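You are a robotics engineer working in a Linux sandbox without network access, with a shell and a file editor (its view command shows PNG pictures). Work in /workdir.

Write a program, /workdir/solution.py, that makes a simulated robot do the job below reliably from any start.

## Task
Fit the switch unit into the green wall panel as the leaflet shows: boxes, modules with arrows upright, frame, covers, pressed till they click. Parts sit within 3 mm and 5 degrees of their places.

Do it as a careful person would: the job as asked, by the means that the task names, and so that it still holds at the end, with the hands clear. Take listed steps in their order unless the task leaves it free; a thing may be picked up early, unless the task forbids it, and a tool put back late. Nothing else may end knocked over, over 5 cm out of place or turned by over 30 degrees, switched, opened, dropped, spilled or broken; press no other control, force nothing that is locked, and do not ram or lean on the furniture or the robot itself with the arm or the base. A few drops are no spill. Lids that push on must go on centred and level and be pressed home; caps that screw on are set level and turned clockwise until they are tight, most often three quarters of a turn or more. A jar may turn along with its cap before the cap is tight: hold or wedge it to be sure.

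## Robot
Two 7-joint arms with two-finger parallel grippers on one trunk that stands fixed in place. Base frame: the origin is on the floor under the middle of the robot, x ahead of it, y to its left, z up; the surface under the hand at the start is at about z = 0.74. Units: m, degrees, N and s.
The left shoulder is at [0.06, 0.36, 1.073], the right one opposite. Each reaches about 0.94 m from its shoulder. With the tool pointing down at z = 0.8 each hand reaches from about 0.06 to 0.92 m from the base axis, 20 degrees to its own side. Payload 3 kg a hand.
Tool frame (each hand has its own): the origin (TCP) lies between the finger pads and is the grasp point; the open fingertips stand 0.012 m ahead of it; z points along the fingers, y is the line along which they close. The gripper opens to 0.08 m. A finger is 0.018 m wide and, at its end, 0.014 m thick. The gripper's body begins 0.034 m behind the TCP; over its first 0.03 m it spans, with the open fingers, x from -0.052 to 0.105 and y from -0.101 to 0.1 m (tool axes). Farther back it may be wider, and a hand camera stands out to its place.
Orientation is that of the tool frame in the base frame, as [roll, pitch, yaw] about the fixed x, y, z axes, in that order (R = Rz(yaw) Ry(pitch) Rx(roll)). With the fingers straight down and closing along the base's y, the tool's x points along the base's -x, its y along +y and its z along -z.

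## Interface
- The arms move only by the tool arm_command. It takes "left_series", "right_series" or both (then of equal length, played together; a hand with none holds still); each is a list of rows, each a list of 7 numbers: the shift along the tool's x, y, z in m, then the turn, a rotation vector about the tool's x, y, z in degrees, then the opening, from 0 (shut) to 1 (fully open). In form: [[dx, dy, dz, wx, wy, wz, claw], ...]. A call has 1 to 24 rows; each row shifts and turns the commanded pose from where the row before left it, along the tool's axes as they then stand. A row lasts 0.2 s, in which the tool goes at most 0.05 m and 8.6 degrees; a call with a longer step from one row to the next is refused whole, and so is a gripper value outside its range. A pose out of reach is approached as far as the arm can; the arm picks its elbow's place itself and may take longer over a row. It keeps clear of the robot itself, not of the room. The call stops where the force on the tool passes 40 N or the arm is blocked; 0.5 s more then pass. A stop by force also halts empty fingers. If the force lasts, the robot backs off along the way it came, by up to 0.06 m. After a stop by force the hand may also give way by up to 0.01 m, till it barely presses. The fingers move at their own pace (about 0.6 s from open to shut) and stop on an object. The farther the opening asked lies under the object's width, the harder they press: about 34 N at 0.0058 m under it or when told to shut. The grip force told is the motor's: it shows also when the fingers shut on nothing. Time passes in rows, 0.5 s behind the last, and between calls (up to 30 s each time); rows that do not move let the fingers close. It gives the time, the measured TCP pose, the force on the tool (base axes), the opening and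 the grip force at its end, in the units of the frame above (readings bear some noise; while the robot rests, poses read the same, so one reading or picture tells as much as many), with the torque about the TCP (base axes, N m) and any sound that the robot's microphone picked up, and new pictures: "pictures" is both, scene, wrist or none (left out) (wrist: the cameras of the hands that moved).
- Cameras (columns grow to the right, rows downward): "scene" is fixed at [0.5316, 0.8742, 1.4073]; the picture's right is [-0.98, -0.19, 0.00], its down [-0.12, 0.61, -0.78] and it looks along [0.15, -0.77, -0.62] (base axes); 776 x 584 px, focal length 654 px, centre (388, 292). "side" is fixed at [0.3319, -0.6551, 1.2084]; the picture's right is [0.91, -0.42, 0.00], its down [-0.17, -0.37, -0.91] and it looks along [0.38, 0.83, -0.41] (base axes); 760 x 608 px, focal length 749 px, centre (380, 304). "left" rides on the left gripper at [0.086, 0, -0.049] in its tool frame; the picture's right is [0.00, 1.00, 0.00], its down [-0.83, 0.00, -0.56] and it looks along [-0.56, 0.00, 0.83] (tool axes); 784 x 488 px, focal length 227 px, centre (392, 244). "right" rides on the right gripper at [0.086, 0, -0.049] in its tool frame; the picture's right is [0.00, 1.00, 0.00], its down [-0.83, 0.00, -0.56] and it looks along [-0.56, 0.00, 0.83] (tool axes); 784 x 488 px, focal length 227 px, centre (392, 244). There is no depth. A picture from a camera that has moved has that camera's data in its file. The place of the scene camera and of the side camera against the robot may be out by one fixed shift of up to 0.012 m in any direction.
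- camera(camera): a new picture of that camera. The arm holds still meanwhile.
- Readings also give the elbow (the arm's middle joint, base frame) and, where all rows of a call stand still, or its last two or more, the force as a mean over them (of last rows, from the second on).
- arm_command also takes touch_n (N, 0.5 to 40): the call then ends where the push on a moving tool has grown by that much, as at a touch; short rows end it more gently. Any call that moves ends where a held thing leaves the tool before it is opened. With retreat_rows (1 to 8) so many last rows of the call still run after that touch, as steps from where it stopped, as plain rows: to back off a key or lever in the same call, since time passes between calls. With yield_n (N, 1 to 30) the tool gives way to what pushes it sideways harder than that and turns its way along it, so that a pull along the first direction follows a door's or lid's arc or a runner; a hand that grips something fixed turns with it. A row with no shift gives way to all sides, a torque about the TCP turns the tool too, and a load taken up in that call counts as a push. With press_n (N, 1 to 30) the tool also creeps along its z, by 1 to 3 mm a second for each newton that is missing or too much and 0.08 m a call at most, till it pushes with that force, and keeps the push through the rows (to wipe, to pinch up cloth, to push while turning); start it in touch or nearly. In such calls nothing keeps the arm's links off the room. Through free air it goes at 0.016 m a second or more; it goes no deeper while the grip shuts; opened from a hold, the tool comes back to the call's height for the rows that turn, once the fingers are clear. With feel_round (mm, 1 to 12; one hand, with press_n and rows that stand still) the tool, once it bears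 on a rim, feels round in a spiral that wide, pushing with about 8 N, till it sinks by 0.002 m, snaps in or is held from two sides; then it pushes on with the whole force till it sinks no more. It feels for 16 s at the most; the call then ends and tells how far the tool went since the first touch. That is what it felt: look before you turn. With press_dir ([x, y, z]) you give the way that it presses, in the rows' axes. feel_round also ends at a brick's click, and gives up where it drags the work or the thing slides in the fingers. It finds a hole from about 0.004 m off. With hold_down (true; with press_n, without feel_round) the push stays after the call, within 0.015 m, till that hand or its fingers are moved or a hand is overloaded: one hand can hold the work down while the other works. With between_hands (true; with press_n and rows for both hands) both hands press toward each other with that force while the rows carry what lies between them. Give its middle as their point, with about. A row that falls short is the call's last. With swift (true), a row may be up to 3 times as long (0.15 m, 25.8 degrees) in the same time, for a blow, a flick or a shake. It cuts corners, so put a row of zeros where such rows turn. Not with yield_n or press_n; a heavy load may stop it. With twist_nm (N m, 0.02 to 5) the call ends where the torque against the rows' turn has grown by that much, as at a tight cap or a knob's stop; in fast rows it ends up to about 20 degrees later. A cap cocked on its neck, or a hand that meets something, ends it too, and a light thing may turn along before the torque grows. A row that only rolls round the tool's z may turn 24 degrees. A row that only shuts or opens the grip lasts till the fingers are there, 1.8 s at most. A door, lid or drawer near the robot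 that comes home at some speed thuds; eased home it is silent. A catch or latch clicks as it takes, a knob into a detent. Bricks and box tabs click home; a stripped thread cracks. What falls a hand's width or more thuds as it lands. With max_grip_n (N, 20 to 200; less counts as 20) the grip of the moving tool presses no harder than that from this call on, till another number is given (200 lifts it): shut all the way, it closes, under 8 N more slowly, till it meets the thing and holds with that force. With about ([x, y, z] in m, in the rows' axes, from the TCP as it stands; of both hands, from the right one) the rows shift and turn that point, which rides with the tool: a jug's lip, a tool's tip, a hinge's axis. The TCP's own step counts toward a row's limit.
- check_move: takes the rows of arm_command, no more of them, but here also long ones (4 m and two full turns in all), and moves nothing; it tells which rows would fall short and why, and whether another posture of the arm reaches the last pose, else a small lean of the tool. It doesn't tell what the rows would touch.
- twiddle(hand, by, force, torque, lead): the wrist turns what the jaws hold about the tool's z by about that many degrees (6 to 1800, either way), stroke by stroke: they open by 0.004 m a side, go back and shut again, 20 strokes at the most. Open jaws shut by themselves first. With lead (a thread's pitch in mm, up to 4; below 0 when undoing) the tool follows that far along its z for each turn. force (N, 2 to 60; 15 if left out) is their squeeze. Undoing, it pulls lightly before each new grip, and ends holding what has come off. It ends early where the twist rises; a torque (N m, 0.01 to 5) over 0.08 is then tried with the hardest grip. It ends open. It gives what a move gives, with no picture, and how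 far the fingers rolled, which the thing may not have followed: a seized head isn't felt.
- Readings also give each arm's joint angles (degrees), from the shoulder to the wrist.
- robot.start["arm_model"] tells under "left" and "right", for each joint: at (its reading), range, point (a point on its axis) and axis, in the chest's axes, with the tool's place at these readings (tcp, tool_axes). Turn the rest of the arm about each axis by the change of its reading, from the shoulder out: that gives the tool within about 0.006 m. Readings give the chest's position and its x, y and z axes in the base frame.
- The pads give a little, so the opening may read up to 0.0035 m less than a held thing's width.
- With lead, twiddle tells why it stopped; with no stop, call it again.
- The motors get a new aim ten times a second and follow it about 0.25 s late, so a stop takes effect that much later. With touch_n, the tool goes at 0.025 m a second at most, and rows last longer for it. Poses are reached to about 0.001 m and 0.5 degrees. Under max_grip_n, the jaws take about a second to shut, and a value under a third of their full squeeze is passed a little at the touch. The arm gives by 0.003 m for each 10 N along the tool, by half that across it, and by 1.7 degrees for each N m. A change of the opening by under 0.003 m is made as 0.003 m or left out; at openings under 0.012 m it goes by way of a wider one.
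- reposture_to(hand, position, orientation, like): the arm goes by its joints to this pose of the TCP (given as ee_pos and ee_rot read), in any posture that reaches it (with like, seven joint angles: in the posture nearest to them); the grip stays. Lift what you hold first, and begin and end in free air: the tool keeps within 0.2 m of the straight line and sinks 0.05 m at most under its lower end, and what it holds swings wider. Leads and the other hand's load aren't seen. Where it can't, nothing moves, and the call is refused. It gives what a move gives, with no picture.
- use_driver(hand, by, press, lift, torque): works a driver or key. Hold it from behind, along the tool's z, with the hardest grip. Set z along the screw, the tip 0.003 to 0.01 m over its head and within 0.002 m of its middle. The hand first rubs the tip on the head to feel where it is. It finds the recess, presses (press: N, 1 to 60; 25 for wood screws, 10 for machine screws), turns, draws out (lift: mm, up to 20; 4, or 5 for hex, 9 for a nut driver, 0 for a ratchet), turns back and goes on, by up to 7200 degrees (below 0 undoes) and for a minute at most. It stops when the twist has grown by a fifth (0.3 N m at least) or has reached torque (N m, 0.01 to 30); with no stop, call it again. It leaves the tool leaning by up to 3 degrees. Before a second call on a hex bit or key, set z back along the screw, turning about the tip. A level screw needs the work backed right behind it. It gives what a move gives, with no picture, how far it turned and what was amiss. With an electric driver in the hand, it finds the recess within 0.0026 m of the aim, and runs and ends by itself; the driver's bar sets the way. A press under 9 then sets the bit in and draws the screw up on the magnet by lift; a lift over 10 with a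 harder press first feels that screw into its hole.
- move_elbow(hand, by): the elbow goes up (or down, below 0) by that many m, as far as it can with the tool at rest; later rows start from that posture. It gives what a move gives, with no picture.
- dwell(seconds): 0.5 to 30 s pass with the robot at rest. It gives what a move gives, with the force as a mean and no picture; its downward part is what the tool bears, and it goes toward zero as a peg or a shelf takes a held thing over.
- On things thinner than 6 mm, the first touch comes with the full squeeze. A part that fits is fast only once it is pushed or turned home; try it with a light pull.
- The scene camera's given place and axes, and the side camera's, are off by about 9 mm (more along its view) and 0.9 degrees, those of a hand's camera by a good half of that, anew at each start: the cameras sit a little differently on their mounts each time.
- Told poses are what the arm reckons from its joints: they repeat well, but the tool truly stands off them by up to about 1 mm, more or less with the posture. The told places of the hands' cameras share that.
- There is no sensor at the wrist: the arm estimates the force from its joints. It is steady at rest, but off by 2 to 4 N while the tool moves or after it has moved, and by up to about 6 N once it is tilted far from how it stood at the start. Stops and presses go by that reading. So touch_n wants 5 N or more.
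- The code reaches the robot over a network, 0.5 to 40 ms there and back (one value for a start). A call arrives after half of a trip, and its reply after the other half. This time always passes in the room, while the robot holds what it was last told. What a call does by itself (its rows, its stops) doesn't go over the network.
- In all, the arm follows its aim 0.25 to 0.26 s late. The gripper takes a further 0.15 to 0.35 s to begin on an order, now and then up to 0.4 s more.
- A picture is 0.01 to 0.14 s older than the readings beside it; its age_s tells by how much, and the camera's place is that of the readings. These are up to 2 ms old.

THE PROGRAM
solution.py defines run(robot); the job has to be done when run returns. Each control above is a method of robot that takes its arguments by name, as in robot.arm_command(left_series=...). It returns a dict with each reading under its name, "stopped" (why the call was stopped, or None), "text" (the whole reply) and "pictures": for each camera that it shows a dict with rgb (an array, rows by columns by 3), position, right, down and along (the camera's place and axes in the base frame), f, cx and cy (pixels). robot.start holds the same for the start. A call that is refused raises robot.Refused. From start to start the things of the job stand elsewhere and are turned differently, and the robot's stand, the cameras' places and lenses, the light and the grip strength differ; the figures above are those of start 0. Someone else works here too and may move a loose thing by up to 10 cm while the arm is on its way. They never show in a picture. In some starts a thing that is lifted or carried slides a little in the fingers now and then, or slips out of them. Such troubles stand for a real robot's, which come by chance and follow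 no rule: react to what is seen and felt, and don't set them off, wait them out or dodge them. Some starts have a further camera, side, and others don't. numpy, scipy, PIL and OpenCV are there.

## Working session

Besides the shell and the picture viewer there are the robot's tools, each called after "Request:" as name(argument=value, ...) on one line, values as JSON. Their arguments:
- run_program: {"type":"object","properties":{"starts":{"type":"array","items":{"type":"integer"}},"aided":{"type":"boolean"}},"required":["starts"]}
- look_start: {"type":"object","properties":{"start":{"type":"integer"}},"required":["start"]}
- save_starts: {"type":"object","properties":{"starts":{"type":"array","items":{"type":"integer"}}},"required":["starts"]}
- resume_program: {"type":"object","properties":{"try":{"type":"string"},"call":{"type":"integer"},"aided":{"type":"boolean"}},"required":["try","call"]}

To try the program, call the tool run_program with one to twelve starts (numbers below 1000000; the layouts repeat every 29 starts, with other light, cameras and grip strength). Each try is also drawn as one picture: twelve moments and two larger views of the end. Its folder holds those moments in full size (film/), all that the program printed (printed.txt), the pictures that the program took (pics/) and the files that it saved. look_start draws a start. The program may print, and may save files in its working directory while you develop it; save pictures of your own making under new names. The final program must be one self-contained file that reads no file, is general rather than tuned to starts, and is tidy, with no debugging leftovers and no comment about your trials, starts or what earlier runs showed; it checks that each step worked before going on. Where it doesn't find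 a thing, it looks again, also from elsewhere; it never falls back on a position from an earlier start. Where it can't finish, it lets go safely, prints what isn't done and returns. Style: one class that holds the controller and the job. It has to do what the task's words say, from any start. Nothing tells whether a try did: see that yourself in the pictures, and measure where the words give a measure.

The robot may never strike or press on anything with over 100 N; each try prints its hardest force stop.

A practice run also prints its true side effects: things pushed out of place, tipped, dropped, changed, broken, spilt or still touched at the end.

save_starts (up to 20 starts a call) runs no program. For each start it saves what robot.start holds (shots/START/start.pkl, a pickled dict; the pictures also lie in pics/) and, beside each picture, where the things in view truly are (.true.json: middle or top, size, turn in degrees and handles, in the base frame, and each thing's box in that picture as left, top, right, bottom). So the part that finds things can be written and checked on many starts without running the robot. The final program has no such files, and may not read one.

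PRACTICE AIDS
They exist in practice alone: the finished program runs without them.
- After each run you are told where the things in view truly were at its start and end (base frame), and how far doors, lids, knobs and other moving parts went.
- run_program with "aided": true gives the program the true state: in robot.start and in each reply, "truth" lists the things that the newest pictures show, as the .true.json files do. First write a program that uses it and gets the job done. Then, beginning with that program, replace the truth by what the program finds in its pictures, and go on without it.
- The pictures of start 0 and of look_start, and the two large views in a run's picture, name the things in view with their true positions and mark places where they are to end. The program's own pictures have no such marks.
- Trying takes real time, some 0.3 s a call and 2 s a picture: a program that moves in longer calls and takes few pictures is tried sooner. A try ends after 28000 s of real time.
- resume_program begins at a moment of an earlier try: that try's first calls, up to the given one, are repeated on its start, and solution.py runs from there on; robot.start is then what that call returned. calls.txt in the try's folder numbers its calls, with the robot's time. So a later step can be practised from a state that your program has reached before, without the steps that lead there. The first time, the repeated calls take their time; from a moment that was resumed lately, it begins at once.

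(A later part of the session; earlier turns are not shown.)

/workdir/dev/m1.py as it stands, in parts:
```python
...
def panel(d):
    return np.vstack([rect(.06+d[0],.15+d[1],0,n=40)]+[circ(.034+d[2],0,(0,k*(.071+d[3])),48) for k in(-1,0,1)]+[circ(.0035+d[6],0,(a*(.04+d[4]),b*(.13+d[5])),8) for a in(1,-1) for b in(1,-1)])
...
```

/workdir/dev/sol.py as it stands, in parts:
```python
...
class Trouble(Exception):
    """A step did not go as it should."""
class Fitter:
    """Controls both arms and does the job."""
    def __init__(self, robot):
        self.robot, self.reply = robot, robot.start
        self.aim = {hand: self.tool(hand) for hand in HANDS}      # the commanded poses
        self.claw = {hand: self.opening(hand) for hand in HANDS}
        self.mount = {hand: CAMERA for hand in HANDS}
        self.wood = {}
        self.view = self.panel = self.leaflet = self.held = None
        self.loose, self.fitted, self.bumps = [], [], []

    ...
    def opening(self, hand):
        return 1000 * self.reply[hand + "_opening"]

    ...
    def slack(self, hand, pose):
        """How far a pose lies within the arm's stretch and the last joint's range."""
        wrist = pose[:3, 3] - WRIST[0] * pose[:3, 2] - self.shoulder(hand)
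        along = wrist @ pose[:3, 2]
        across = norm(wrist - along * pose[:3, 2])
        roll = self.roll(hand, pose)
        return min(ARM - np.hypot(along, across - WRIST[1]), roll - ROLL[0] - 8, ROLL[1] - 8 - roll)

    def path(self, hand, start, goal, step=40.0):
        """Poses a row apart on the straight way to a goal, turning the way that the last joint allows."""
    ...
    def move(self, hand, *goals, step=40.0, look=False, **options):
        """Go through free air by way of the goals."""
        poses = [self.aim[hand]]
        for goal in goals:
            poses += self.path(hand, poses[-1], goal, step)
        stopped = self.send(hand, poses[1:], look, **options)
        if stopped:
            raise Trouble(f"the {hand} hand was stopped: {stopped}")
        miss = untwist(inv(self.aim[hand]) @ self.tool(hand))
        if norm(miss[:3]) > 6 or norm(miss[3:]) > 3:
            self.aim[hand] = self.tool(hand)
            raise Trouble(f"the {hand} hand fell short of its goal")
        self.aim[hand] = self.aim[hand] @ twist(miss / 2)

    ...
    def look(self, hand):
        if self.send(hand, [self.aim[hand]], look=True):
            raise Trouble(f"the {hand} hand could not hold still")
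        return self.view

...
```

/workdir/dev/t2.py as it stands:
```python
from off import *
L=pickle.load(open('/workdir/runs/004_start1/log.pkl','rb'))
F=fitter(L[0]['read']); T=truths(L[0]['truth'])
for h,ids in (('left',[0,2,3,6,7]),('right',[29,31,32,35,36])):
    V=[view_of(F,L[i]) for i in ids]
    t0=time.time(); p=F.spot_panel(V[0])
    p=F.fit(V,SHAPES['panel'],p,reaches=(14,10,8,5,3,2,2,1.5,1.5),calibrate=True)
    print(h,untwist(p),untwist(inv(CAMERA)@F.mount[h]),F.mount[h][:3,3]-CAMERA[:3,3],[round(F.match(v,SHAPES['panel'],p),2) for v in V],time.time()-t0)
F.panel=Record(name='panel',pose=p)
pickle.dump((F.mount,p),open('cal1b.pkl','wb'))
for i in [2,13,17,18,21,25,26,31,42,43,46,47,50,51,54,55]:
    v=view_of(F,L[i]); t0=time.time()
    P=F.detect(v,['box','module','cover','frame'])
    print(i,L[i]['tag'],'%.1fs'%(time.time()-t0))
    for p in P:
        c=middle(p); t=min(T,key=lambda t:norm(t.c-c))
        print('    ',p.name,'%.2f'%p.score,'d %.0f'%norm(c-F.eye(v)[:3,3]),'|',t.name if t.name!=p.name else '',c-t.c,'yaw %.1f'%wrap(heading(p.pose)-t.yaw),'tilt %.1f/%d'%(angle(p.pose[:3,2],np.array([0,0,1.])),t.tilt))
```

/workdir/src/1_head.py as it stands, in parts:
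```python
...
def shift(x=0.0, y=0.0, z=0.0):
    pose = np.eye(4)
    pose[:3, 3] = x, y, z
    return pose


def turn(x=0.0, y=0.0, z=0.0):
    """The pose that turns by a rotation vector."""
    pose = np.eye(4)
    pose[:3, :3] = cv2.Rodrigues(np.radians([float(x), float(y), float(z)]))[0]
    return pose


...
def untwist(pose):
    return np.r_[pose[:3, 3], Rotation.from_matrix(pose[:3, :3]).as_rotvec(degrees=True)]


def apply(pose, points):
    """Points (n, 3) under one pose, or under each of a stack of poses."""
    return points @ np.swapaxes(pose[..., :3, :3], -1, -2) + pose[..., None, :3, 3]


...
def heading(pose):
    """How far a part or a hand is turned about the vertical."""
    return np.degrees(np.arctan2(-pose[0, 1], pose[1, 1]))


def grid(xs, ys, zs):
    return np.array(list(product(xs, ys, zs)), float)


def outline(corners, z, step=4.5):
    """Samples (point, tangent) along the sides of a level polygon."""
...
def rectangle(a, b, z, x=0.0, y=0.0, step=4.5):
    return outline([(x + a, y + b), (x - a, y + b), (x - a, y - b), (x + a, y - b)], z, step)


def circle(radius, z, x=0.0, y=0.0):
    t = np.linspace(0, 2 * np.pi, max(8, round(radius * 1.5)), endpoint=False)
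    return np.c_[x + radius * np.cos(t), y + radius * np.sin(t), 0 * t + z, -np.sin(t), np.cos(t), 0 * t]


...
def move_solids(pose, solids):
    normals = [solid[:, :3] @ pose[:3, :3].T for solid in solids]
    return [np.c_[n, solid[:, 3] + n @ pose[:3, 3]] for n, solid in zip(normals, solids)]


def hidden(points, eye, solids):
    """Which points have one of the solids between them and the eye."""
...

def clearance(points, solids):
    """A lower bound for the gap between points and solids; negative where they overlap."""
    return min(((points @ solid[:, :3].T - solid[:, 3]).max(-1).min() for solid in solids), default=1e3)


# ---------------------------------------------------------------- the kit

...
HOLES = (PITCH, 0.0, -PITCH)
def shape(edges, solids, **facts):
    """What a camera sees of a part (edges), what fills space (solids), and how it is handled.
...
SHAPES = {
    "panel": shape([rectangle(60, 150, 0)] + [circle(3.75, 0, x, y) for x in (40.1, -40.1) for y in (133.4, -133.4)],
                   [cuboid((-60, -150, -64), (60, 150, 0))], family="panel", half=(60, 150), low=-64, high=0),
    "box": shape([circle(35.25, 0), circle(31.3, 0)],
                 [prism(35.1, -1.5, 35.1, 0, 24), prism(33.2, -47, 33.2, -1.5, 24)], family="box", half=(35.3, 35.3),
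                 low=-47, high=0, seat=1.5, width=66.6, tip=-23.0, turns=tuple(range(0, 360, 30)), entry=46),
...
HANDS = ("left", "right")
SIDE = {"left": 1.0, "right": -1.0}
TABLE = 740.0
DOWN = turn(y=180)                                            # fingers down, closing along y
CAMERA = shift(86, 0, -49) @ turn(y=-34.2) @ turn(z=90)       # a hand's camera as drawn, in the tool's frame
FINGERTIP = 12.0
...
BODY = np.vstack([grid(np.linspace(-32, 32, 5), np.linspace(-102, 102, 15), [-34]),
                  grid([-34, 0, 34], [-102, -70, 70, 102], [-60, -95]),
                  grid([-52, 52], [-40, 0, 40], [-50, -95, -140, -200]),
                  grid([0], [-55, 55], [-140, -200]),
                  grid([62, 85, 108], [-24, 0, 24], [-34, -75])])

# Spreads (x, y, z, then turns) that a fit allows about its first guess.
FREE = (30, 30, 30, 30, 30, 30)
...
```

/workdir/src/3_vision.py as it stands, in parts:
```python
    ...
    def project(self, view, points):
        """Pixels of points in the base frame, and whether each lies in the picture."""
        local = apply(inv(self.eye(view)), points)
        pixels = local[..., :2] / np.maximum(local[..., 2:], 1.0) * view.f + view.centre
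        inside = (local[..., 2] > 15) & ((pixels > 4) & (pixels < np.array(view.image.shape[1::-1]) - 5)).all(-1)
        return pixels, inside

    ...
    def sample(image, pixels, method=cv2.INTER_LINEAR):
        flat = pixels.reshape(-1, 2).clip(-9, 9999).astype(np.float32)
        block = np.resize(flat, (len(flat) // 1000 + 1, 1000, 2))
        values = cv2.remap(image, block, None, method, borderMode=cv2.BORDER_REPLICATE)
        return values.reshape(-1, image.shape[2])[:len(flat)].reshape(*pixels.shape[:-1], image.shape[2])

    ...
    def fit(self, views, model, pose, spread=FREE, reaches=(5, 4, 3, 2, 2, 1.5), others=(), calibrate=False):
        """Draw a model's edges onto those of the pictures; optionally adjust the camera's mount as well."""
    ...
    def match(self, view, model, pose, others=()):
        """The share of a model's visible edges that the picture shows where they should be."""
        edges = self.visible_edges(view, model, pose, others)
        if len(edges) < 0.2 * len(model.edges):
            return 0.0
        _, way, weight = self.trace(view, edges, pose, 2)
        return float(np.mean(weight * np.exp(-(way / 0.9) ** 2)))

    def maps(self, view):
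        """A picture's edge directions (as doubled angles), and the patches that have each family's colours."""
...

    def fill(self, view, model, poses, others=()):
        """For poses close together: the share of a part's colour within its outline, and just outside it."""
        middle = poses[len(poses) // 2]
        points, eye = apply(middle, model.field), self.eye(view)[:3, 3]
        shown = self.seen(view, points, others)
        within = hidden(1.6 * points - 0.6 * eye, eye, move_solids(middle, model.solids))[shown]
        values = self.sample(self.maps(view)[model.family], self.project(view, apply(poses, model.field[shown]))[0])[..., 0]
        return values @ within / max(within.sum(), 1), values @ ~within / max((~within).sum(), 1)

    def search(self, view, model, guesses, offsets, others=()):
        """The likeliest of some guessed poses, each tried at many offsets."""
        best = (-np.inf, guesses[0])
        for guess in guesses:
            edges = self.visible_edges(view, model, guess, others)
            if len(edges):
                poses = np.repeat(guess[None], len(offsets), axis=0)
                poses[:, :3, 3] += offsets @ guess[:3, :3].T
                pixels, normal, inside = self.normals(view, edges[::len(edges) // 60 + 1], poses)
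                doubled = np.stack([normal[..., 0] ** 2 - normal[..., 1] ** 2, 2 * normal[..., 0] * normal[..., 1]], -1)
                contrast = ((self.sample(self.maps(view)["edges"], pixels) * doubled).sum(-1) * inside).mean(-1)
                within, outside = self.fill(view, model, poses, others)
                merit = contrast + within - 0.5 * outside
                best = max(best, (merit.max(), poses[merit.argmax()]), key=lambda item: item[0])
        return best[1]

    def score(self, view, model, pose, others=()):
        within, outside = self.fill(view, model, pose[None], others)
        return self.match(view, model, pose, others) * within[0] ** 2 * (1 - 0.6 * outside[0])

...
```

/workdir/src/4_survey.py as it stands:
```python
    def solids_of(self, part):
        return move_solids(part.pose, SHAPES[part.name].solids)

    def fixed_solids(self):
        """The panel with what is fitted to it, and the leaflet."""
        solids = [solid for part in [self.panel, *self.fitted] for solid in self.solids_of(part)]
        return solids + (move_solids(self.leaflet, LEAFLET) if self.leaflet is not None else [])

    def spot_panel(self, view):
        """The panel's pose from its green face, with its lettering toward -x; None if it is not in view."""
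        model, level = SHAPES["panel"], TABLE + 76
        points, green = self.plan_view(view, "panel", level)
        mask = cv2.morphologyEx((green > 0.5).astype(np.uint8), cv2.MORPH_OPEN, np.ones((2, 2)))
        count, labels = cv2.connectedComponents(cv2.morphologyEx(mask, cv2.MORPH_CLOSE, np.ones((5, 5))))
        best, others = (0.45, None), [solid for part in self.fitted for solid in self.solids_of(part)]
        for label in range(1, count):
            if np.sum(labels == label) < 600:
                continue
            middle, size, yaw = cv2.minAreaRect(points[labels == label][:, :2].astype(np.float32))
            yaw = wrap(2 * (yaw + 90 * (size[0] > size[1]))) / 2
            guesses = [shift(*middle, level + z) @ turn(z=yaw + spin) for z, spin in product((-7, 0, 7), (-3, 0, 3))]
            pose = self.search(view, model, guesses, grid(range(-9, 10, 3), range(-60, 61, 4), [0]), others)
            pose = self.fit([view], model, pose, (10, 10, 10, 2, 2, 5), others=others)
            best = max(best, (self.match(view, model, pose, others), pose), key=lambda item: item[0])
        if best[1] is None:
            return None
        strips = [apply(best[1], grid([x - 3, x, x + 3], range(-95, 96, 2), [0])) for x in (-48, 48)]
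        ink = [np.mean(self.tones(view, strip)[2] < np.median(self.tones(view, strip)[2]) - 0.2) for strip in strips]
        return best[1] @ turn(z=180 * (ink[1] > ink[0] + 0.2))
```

View /workdir/view/a.png

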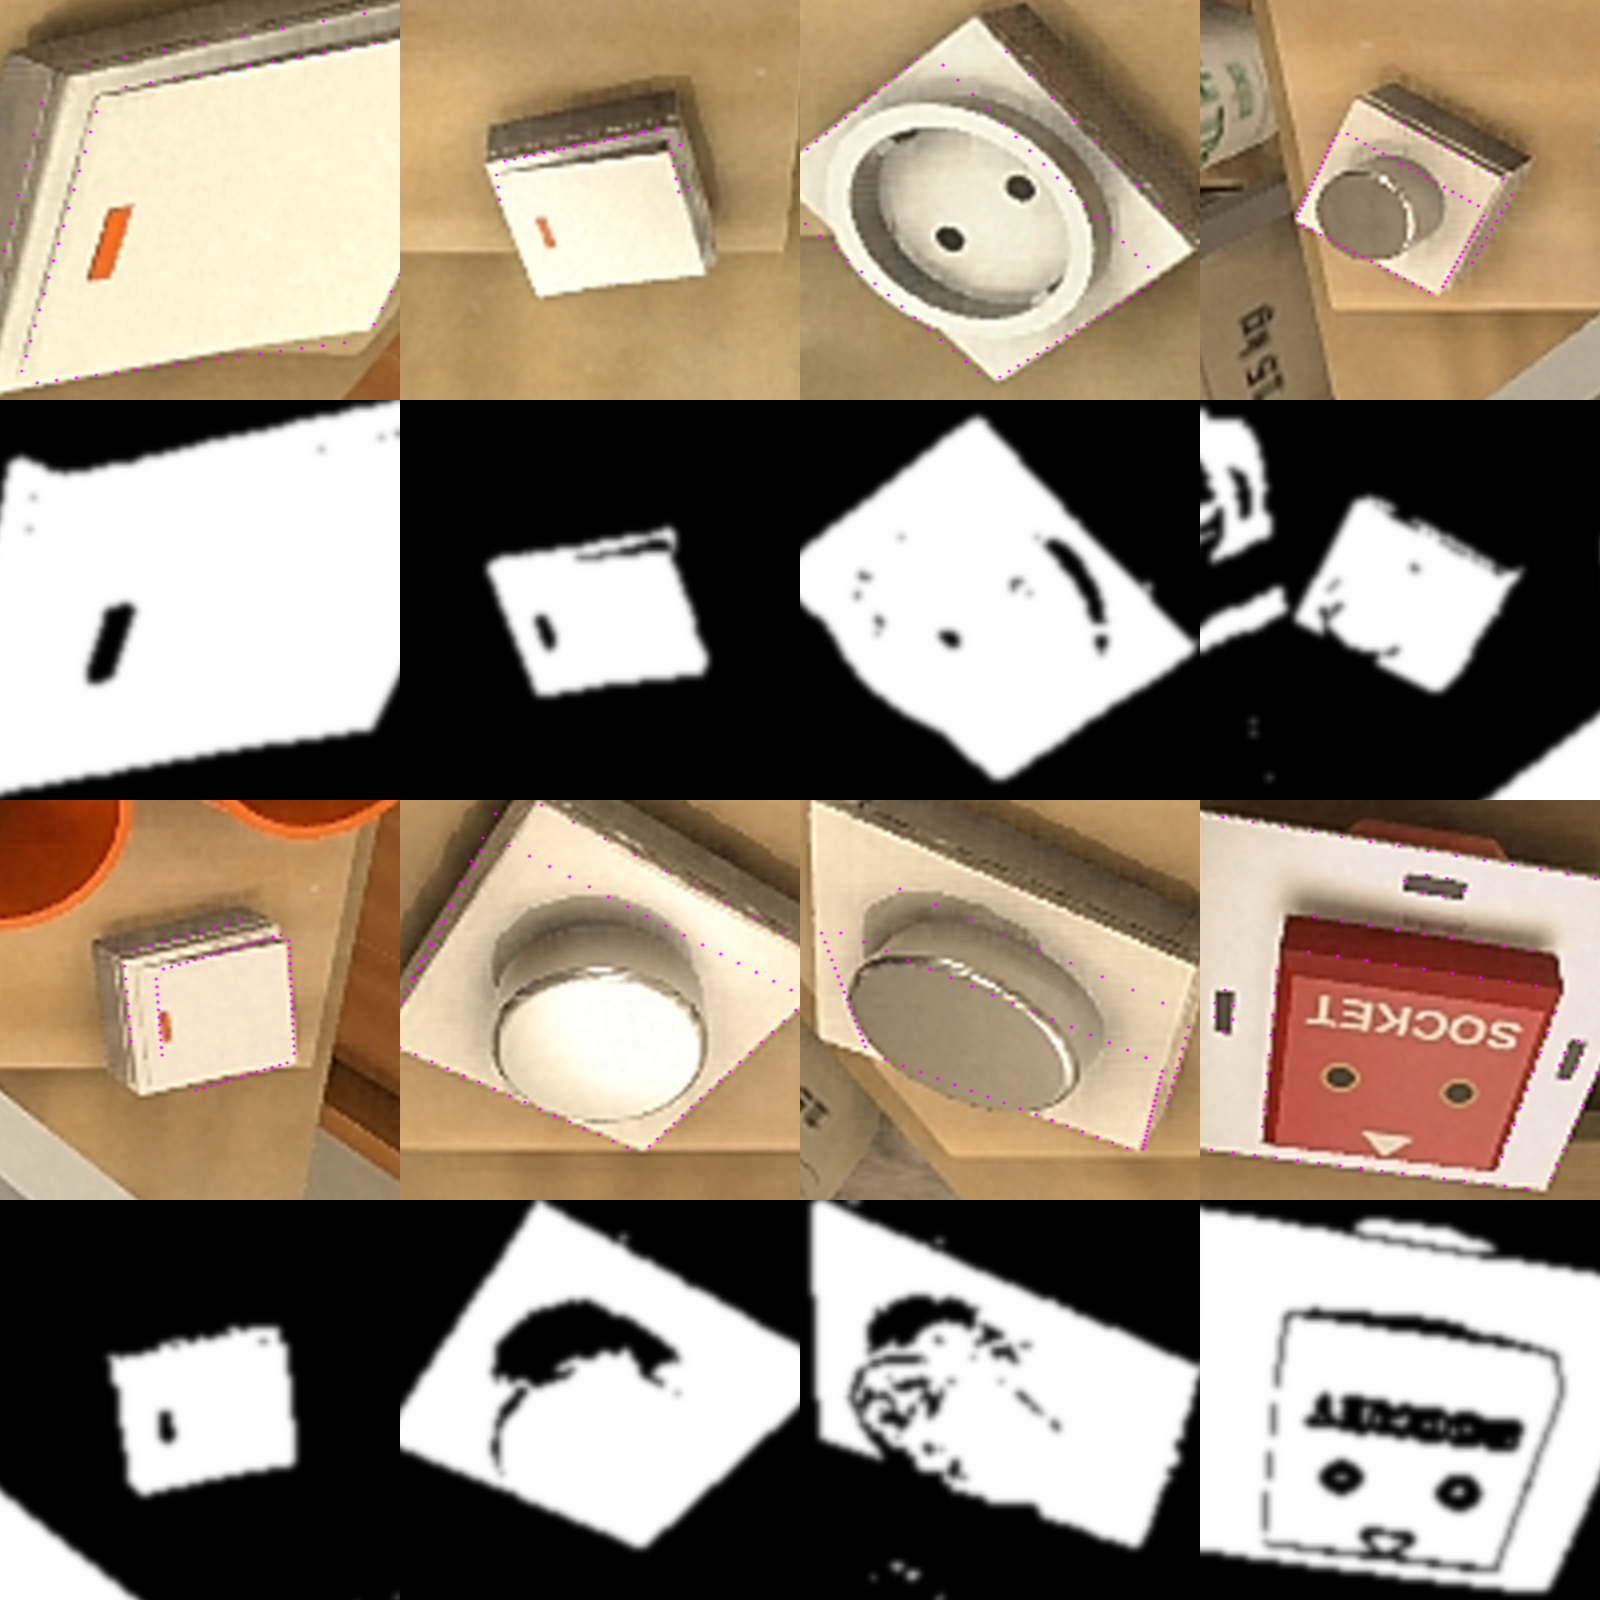

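```bash
cd /workdir && python3 - <<'EOF'
p='src/3_vision.py'; s=open(p).read()
a=s.index('    def fill('); b=s.index('    def search(')
s=s[:a]+'''    def fill(self, view, model, poses, others=()):
        """For poses close together: the share of a part's colour on its face, and just outside its outline."""
        middle = poses[len(poses) // 2]
        points, eye = apply(middle, model.field), self.eye(view)[:3, 3]
        shown = self.seen(view, points, others)
        outside = ~hidden(1.6 * points - 0.6 * eye, eye, move_solids(middle, model.solids))[shown]
        within = gaps(model.field[shown] - (0, 0, 0.5), model.solids) < 0
        values = self.sample(self.maps(view)[model.family], self.project(view, apply(poses, model.field[shown]))[0])[..., 0]
        return values @ within / max(within.sum(), 1), values @ outside / max(outside.sum(), 1)

'''+s[b:]
s=s.replace("within[0] ** 2 *","min(within[0] / 0.8, 1) ** 2 *")
open(p,'w').write(s)
p='src/1_head.py'; s=open(p).read()
a=s.index('def clearance('); b=s.index('# ---------------------------------------------------------------- the kit')
s=s[:a]+'''def gaps(points, solids):
    """For each point a lower bound of its distance from the solids; negative inside one."""
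    faces, starts = np.vstack(solids), np.cumsum([0] + [len(solid) for solid in solids[:-1]])
    return np.maximum.reduceat(points.reshape(-1, 3) @ faces[:, :3].T - faces[:, 3], starts, axis=1).min(1)


def clearance(points, solids):
    return gaps(points, solids).min() if len(solids) else np.inf


'''+s[b:]
s=s.replace('''    "panel": shape([rectangle(60, 150, 0)] + [circle''','''    "panel": shape([rectangle(60, 150, 0)] + [circle(34.2, 0, y=y) for y in HOLES]
                   + [circle''')
s=s.replace('''# Spreads (x, y''','''PARK = (390.0, 430.0, 1100.0)


def stance(yaw=0.0, lean=0.0):
    """A hand that points down, turned about the vertical and leaned so that its camera rises."""
    return turn(z=yaw) @ DOWN @ turn(y=lean)


def lowest_edge(lean):
    """The middle of the fingertips' lowest edge in the frame of a leaning tool, as a pose."""
    return shift(-9 * np.sign(lean), 0, FINGERTIP)


def fingers(opening):
    rows = [grid([-9, 0, 9], side * (opening / 2 + np.array(offsets)), zs) for side in (1, -1)
            for offsets, zs in (([0, 7, 14], [12, 3]), ([2, 20], [-8]), ([2, 28], [-22]))]
    return np.vstack(rows)


# Spreads (x, y''')
open(p,'w').write(s)
EOF
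cat >> src/4_survey.py <<'EOF'

    def gaze(self, hand, target, yaw, lean, distance):
        """Take a picture of a point from a stance; None if that pose is out of reach or not free."""
        pose = stance(yaw, lean)
        pose[:3, 3] = target - apply(pose @ CAMERA, np.array([[0, 0, distance]]))[0]
        if self.slack(hand, pose) < 5 or not self.free(hand, [pose], 15):
            return None
        self.travel(hand, pose, look=True)
        return self.view

    def find_panel(self, hand):
        """Find the panel from where the hand is, else from above the table."""
        pose = self.spot_panel(self.look(hand))
        for x, y in product((620, 480, 740), (0, 250, -250)):
            if pose is None and self.gaze(hand, np.array([x, y, TABLE]), 0, 10, 380):
                pose = self.spot_panel(self.view)
        if pose is None:
            raise Trouble("the panel was not found")
        self.panel = Record(name="panel", pose=pose)

    def calibrate(self, hand):
        """Find how a hand's camera sits on its mount from several views of the panel."""
        side, model = SIDE[hand], SHAPES["panel"]
        stances = [(0, -12, 330), (0, 22, 250), (40 * side, 12, 175), (-55 * side, 15, 175), (-120 * side, 10, 175)]
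        for _ in range(3):
            self.find_panel(hand)
            middle, self.mount[hand] = self.panel.pose[:3, 3], CAMERA
            views = [view for how in stances if (view := self.gaze(hand, middle, *how))]
            seen = [(view, pose) for view in views if (pose := self.spot_panel(view)) is not None]
            if len(seen) < 4:
                continue
            self.mount[hand], pose = self.hand_eye(hand, seen)
            pose = self.fit(views, model, pose, reaches=(6, 5, 4, 3, 2, 2, 1.5, 1.5), calibrate=True)
            if sorted(self.match(view, model, pose) for view in views)[-4] > 0.7:
                self.panel.pose = level(pose)
                return views
        raise Trouble(f"the {hand} camera could not be calibrated")

    def hand_eye(self, hand, seen):
        """A first mount and panel pose: the shift of the camera that makes all sightings of the panel agree."""
        rows = np.vstack([np.c_[-self.eye(view)[:3, :3], np.eye(3)] for view, _ in seen])
        solved = np.linalg.lstsq(np.r_[rows, 0.05 * np.eye(3, 6)], np.r_[np.ravel([pose[:3, 3] for _, pose in seen]), 0, 0, 0], rcond=None)[0]
        return self.mount[hand] @ shift(*solved[:3]), shift(*solved[3:]) @ turn(z=heading(seen[-1][1]))
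EOF
cat > src/5_plan.py <<'EOF'

    # ------------------------------------------------------------ planning

    def obstacles(self, but=None):
        solids = self.fixed_solids() if self.panel else []
        return solids + self.bumps + [solid for part in self.loose if part is not but for solid in self.solids_of(part)]

    def free(self, hand, poses, margin):
        """Whether the hand, with what it holds, keeps a margin from everything at these poses."""
        points = [BODY, fingers(self.opening(hand))]
        if self.held:
            model = SHAPES[self.held.name]
            xs, ys = (np.linspace(-half, half, int(half / 12) + 2) for half in model.half)
            points.append(apply(inv(self.held.grasp), grid(xs, ys, [model.low, 0])))
        points = apply(np.array(poses), np.vstack(points))
        return clearance(points, self.obstacles()) > margin and points[..., 2].min() > TABLE + 20 + margin

    def travel(self, hand, goal, look=False):
        """Go to a pose: up as far as the way needs, across and down."""
        start = self.aim[hand]
        if not self.parked[OTHER[hand]]:
            self.park(OTHER[hand])
        self.parked[hand] = False
        for height, back in sorted(product(range(0, 330, 20), (0, 40, 90)), key=lambda way: way[0] + 2 * way[1]):
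            floor = min(start[2, 3], goal[2, 3]) + height
            ends = [shift(z=max(floor - pose[2, 3], 0)) @ pose for pose in (start, goal)]
            corners = [ends[0], *(shift(-back) @ end for end in ends if back), ends[1]]
            poses = [pose for a, b in zip(corners, corners[1:]) for pose in [a, *self.path(hand, a, b, 12)]]
            if self.free(hand, poses, 9) and min(self.slack(hand, pose) for pose in poses[1:]) > -3:
                return self.move(hand, *corners, goal, look=look)
        raise Trouble(f"the {hand} hand has no free way")

    def park(self, hand):
        self.parked[hand] = self.parked[OTHER[hand]] = True
        self.travel(hand, shift(PARK[0], PARK[1] * SIDE[hand], PARK[2]) @ DOWN)
        self.parked[hand] = True
EOF
python3 - <<'EOF'
p='/workdir/src/1_head.py'; s=open(p).read()
s=s.replace('''def grid(xs''','''def level(pose):
    return shift(*pose[:3, 3]) @ turn(z=heading(pose))


def grid(xs''')
s=s.replace('''SIDE = {''','''OTHER = {"left": "right", "right": "left"}
SIDE = {''')
open(p,'w').write(s)
p='/workdir/src/4_survey.py'; s=open(p).read()
s=s.replace('model, level = SHAPES["panel"], TABLE + 76','model, top = SHAPES["panel"], TABLE + 76').replace('"panel", level)','"panel", top)').replace('level + z)','top + z)')
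open(p,'w').write(s)
p='/workdir/src/2_motion.py'; s=open(p).read()
s=s.replace('''        self.wood = {}
''','''        self.parked = {hand: False for hand in HANDS}
        self.wood = {}
''')
s=s.replace('''        for goal in goals:
            poses += self.path(hand, poses[-1], goal, step)
''','''        for goal in goals:
            if goal is goals[-1] or not np.allclose(goal, poses[-1]):
                poses += self.path(hand, poses[-1], goal, step)
''')
open(p,'w').write(s)
p='/workdir/src/5_plan.py'; s=open(p).read()
s=s.replace('''        if not self.parked[OTHER[hand]]:
            self.park(OTHER[hand])
        self.parked[hand] = False
        for height''','''        for height''')
a=s.index('    def park(')
s=s[:a]+'''    def park(self, hand):
        if not self.parked[hand]:
            self.travel(hand, shift(PARK[0], PARK[1] * SIDE[hand], PARK[2]) @ DOWN)
            self.parked[hand] = True

    def use(self, hand):
        """Make room for a hand to work."""
        self.park(OTHER[hand])
        self.parked[hand] = False
'''
open(p,'w').write(s)
p='/workdir/src/4_survey.py'; s=open(p).read()
s=s.replace('''            return None
        self.travel(hand, pose, look=True)''','''            return None
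        self.use(hand)
        self.travel(hand, pose, look=True)''')
open(p,'w').write(s)
EOF
cat > dev/wrap.py <<'EOF'
"""dev only: logs every call of a program"""
import pickle, numpy as np, traceback, time
class Spy:
    def __init__(s,robot):
        s.robot=robot; s.start=robot.start; s.Refused=robot.Refused; s.log=[]; s.n=0; s.tag=''; s.fitter=None; s.last=robot.start; s.truth=robot.start.get('truth')
    def __getattr__(s,name):
        f=getattr(s.robot,name)
        def call(*a,**k):
            r=f(*a,**k); s.n+=1; s.last=r
            if r.get('pictures') and r.get('truth'): s.truth=r['truth']
            for h,p in (r.get('pictures') or {}).items():
                F=s.fitter
                s.log.append(dict(tag=s.tag,call=s.n,hand=h,pic=p,truth=r.get('truth'),read={k:v for k,v in r.items() if k not in('pictures','truth')},
                    state=pickle.dumps(dict(mount=F.mount,panel=F.panel,leaflet=F.leaflet,held=strip(F.held),fitted=[strip(p) for p in F.fitted],loose=[strip(p) for p in F.loose]))))
            if r.get('stopped') or 'heard' in r['text']: print('      call',s.n,'t',r.get('time'),'|',(r.get('stopped') or '')[:110],[l for l in r['text'].split('\n') if 'heard' in l])
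            return r
        return call
    def save(s): pickle.dump(s.log,open('log.pkl','wb'))
def strip(p):
    return None if p is None else type(p)(**{k:v for k,v in vars(p).items() if k!='views'})
EOF
cat > solution.py <<'EOF'
import sys; sys.path.insert(0,'/workdir/dev')
from sol import *
from wrap import Spy
np.set_printoptions(precision=2,suppress=True,linewidth=170)
def run(robot):
    spy=Spy(robot); F=Fitter(spy); spy.fitter=F
    try:
        for hand in ('right','left'):
            spy.tag='cal'; F.calibrate(hand)
            print(hand,untwist(inv(CAMERA)@F.mount[hand]),untwist(F.panel.pose),F.reply['time'])
            spy.tag='survey'
            for x,y,lean,d in ((50,260,15,270),(150,260,0,230)):
                print(F.gaze(hand,apply(F.panel.pose,np.array([[x,y*SIDE[hand],-60]]))[0],0,lean,d) is not None)
    finally: spy.save()
EOF
cd dev && python3 t2.py | grep -v "^     box" | head -70
```

```text
left [549.89  -0.39 816.36   0.07   0.2    0.09] [-3.46  5.55  8.42 -0.2   0.57 -0.31] [-9.32 -3.46  3.84] [0.95, 0.96, 0.95, 0.93, 0.94] 0.3145332336425781
right [549.96  -0.39 815.92   0.04  -0.08  -0.16] [ 2.38  0.41  6.48 -0.08 -0.22  0.09] [-3.98  2.38  5.13] [0.95, 0.96, 0.94, 0.92, 0.93] 0.30085301399230957
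2 panel 6.6s
     frame 0.86 d 345 |  [-0.25 -0.11  0.58] yaw 0.2 tilt 0.3/0
     socket module 0.83 d 367 |  [-0.6  -1.87 -0.92] yaw -0.2 tilt 0.2/0
     switch module 0.78 d 414 |  [ 0.29 -1.36 -0.32] yaw 0.2 tilt 0.4/0
     knob cover 0.77 d 475 | rocker cover [ 1.79 -4.93 10.49] yaw -91.9 tilt 1.4/0
     knob cover 0.75 d 476 |  [ 0.49 -0.89 -0.6 ] yaw -0.2 tilt 1.0/0
13 frame 6.0s
     dimmer module 0.83 d 262 |  [ 0.71 -1.95 -0.73] yaw -0.0 tilt 0.8/0
     socket cover 0.80 d 261 |  [-0.47 -0.62  1.25] yaw -0.0 tilt 0.1/0
     frame 0.49 d 171 |  [ 0.64 -7.23 -4.26] yaw 0.3 tilt 7.4/0
17 socketc 6.4s
     frame 0.92 d 241 |  [ 0.25 -0.94 -0.1 ] yaw 0.1 tilt 0.2/0
     socket cover 0.89 d 170 |  [ 0.15 -0.47  0.8 ] yaw 0.0 tilt 0.6/0
     knob cover 0.64 d 277 | socket cover [159.06 -93.5    2.51] yaw -21.2 tilt 31.4/0
     rocker cover 0.58 d 229 |  [ 3.66  5.56 -6.65] yaw 3.2 tilt 7.6/0
     knob cover 0.47 d 315 | rocker cover [137.24  71.47   2.91] yaw -46.4 tilt 23.2/0
     knob cover 0.46 d 248 | frame [117.96  37.14   1.11] yaw 13.4 tilt 23.2/0
18 socketc 4.4s
     socket cover 0.85 d 149 |  [ 0.3  -0.42  0.84] yaw 0.2 tilt 0.4/0
     knob cover 0.53 d 228 | rocker cover [  7.43  23.48 -11.01] yaw -91.4 tilt 0.9/0
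     knob cover 0.47 d 253 | socket cover [135.52 -77.26  11.24] yaw -1.6 tilt 21.9/0
     frame 0.46 d 227 |  [ 3.28 -4.66 -1.94] yaw -1.6 tilt 4.4/0
21 rocker 4.5s
     frame 0.84 d 360 |  [ 1.28  0.69 -2.52] yaw 0.6 tilt 2.1/0
     socket cover 0.83 d 225 |  [ 0.37 -0.84  0.7 ] yaw 0.1 tilt 0.2/0
     rocker cover 0.77 d 171 |  [ 0.19 -0.74  0.3 ] yaw 0.1 tilt 2.4/0
     knob cover 0.68 d 301 | rocker cover [128.05 182.66   4.36] yaw -52.2 tilt 1.0/0
     knob cover 0.62 d 296 | box [ 52.15 223.61 -20.37] yaw 15.9 tilt 17.4/0
25 box 1.1s
     rocker cover 0.86 d 308 |  [-1.   -1.05 -0.51] yaw -5.5 tilt 5.7/0
     knob cover 0.64 d 394 | frame [-5.12 45.66  4.37] yaw 17.7 tilt 48.8/0
26 box 1.1s
     rocker cover 0.82 d 312 |  [ 1.29 -0.82 -1.05] yaw -0.2 tilt 1.1/0
31 panel 7.0s
     frame 0.87 d 348 |  [-0.19 -0.89  0.18] yaw -0.1 tilt 0.2/0
     rocker cover 0.86 d 483 |  [ 0.97 -1.03 -0.71] yaw -0.8 tilt 2.1/0
     socket module 0.85 d 371 |  [-1.53 -1.39 -1.77] yaw -0.3 tilt 0.1/0
     knob cover 0.79 d 482 |  [-1.19 -1.43 -0.34] yaw -0.4 tilt 0.9/0
     switch module 0.78 d 419 |  [-1.24 -1.61 -1.14] yaw -0.1 tilt 0.4/0
     knob cover 0.46 d 566 | switch module [ -97.56 -161.77  -17.05] yaw -26.7 tilt 25.8/0
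     knob cover 0.43 d 529 |  [-106.63 -106.67   10.79] yaw -56.1 tilt 16.2/0
42 socket 2.3s
     socket module 0.88 d 145 |  [ 0.16 -0.3  -1.04] yaw -0.3 tilt 0.1/0
     switch module 0.66 d 196 |  [ 3.51 -5.33  2.98] yaw -0.4 tilt 15.2/0
43 socket 1.6s
     socket module 0.86 d 161 |  [ 1.17 -0.47 -0.96] yaw -0.1 tilt 0.3/0
     knob cover 0.44 d 231 | switch module [3.23 9.9  3.59] yaw -69.5 tilt 18.2/0
46 switch 5.1s
     socket module 0.92 d 193 |  [-0.19  0.43 -0.68] yaw -0.3 tilt 0.2/0
     switch module 0.88 d 143 |  [ 0.19 -0.51 -1.12] yaw -0.1 tilt 0.1/0
47 switch 3.2s
     switch module 0.86 d 159 |  [ 0.72 -0.4  -0.79] yaw 0.1 tilt 0.5/0
     socket module 0.83 d 170 |  [ 0.24  0.77 -0.53] yaw -0.1 tilt 0.2/0
     socket cover 0.58 d 220 | switch module [ -89.71 -174.85   -7.37] yaw -113.5 tilt 23.2/0
     frame 0.41 d 192 | socket module [-70.89  21.81  -5.73] yaw 88.6 tilt 4.8/0
50 dimmer 6.0s
     dimmer module 0.89 d 142 |  [ 0.13 -0.61 -0.68] yaw -0.7 tilt 0.2/0
     knob cover 0.86 d 196 |  [-0.19 -1.25 -0.56] yaw -0.7 tilt 0.5/0
     knob cover 0.66 d 304 | frame [17.68 56.25 -0.45] yaw 85.5 tilt 10.8/0
     frame 0.46 d 263 |  [ 3.52  5.54 -5.62] yaw 0.2 tilt 1.3/0
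51 dimmer 3.8s
     dimmer module 0.89 d 159 |  [ 1.12 -0.3  -1.06] yaw -0.4 tilt 0.2/0
     knob cover 0.83 d 206 |  [ 0.42 -1.01 -0.89] yaw -0.6 tilt 0.5/0
     frame 0.55 d 271 |  [ 5.36  1.26 -5.58] yaw -2.2 tilt 3.6/0
     knob cover 0.54 d 272 |  [ -29.5  -100.33   -6.99] yaw -34.1 tilt 10.5/0
54 knob 3.0s
     knob cover 0.90 d 130 |  [-0.27 -0.31 -0.21] yaw -0.5 tilt 0.7/0
     dimmer module 0.83 d 172 |  [ 0.39  0.7  -0.61] yaw -0.5 tilt 0.1/0
```

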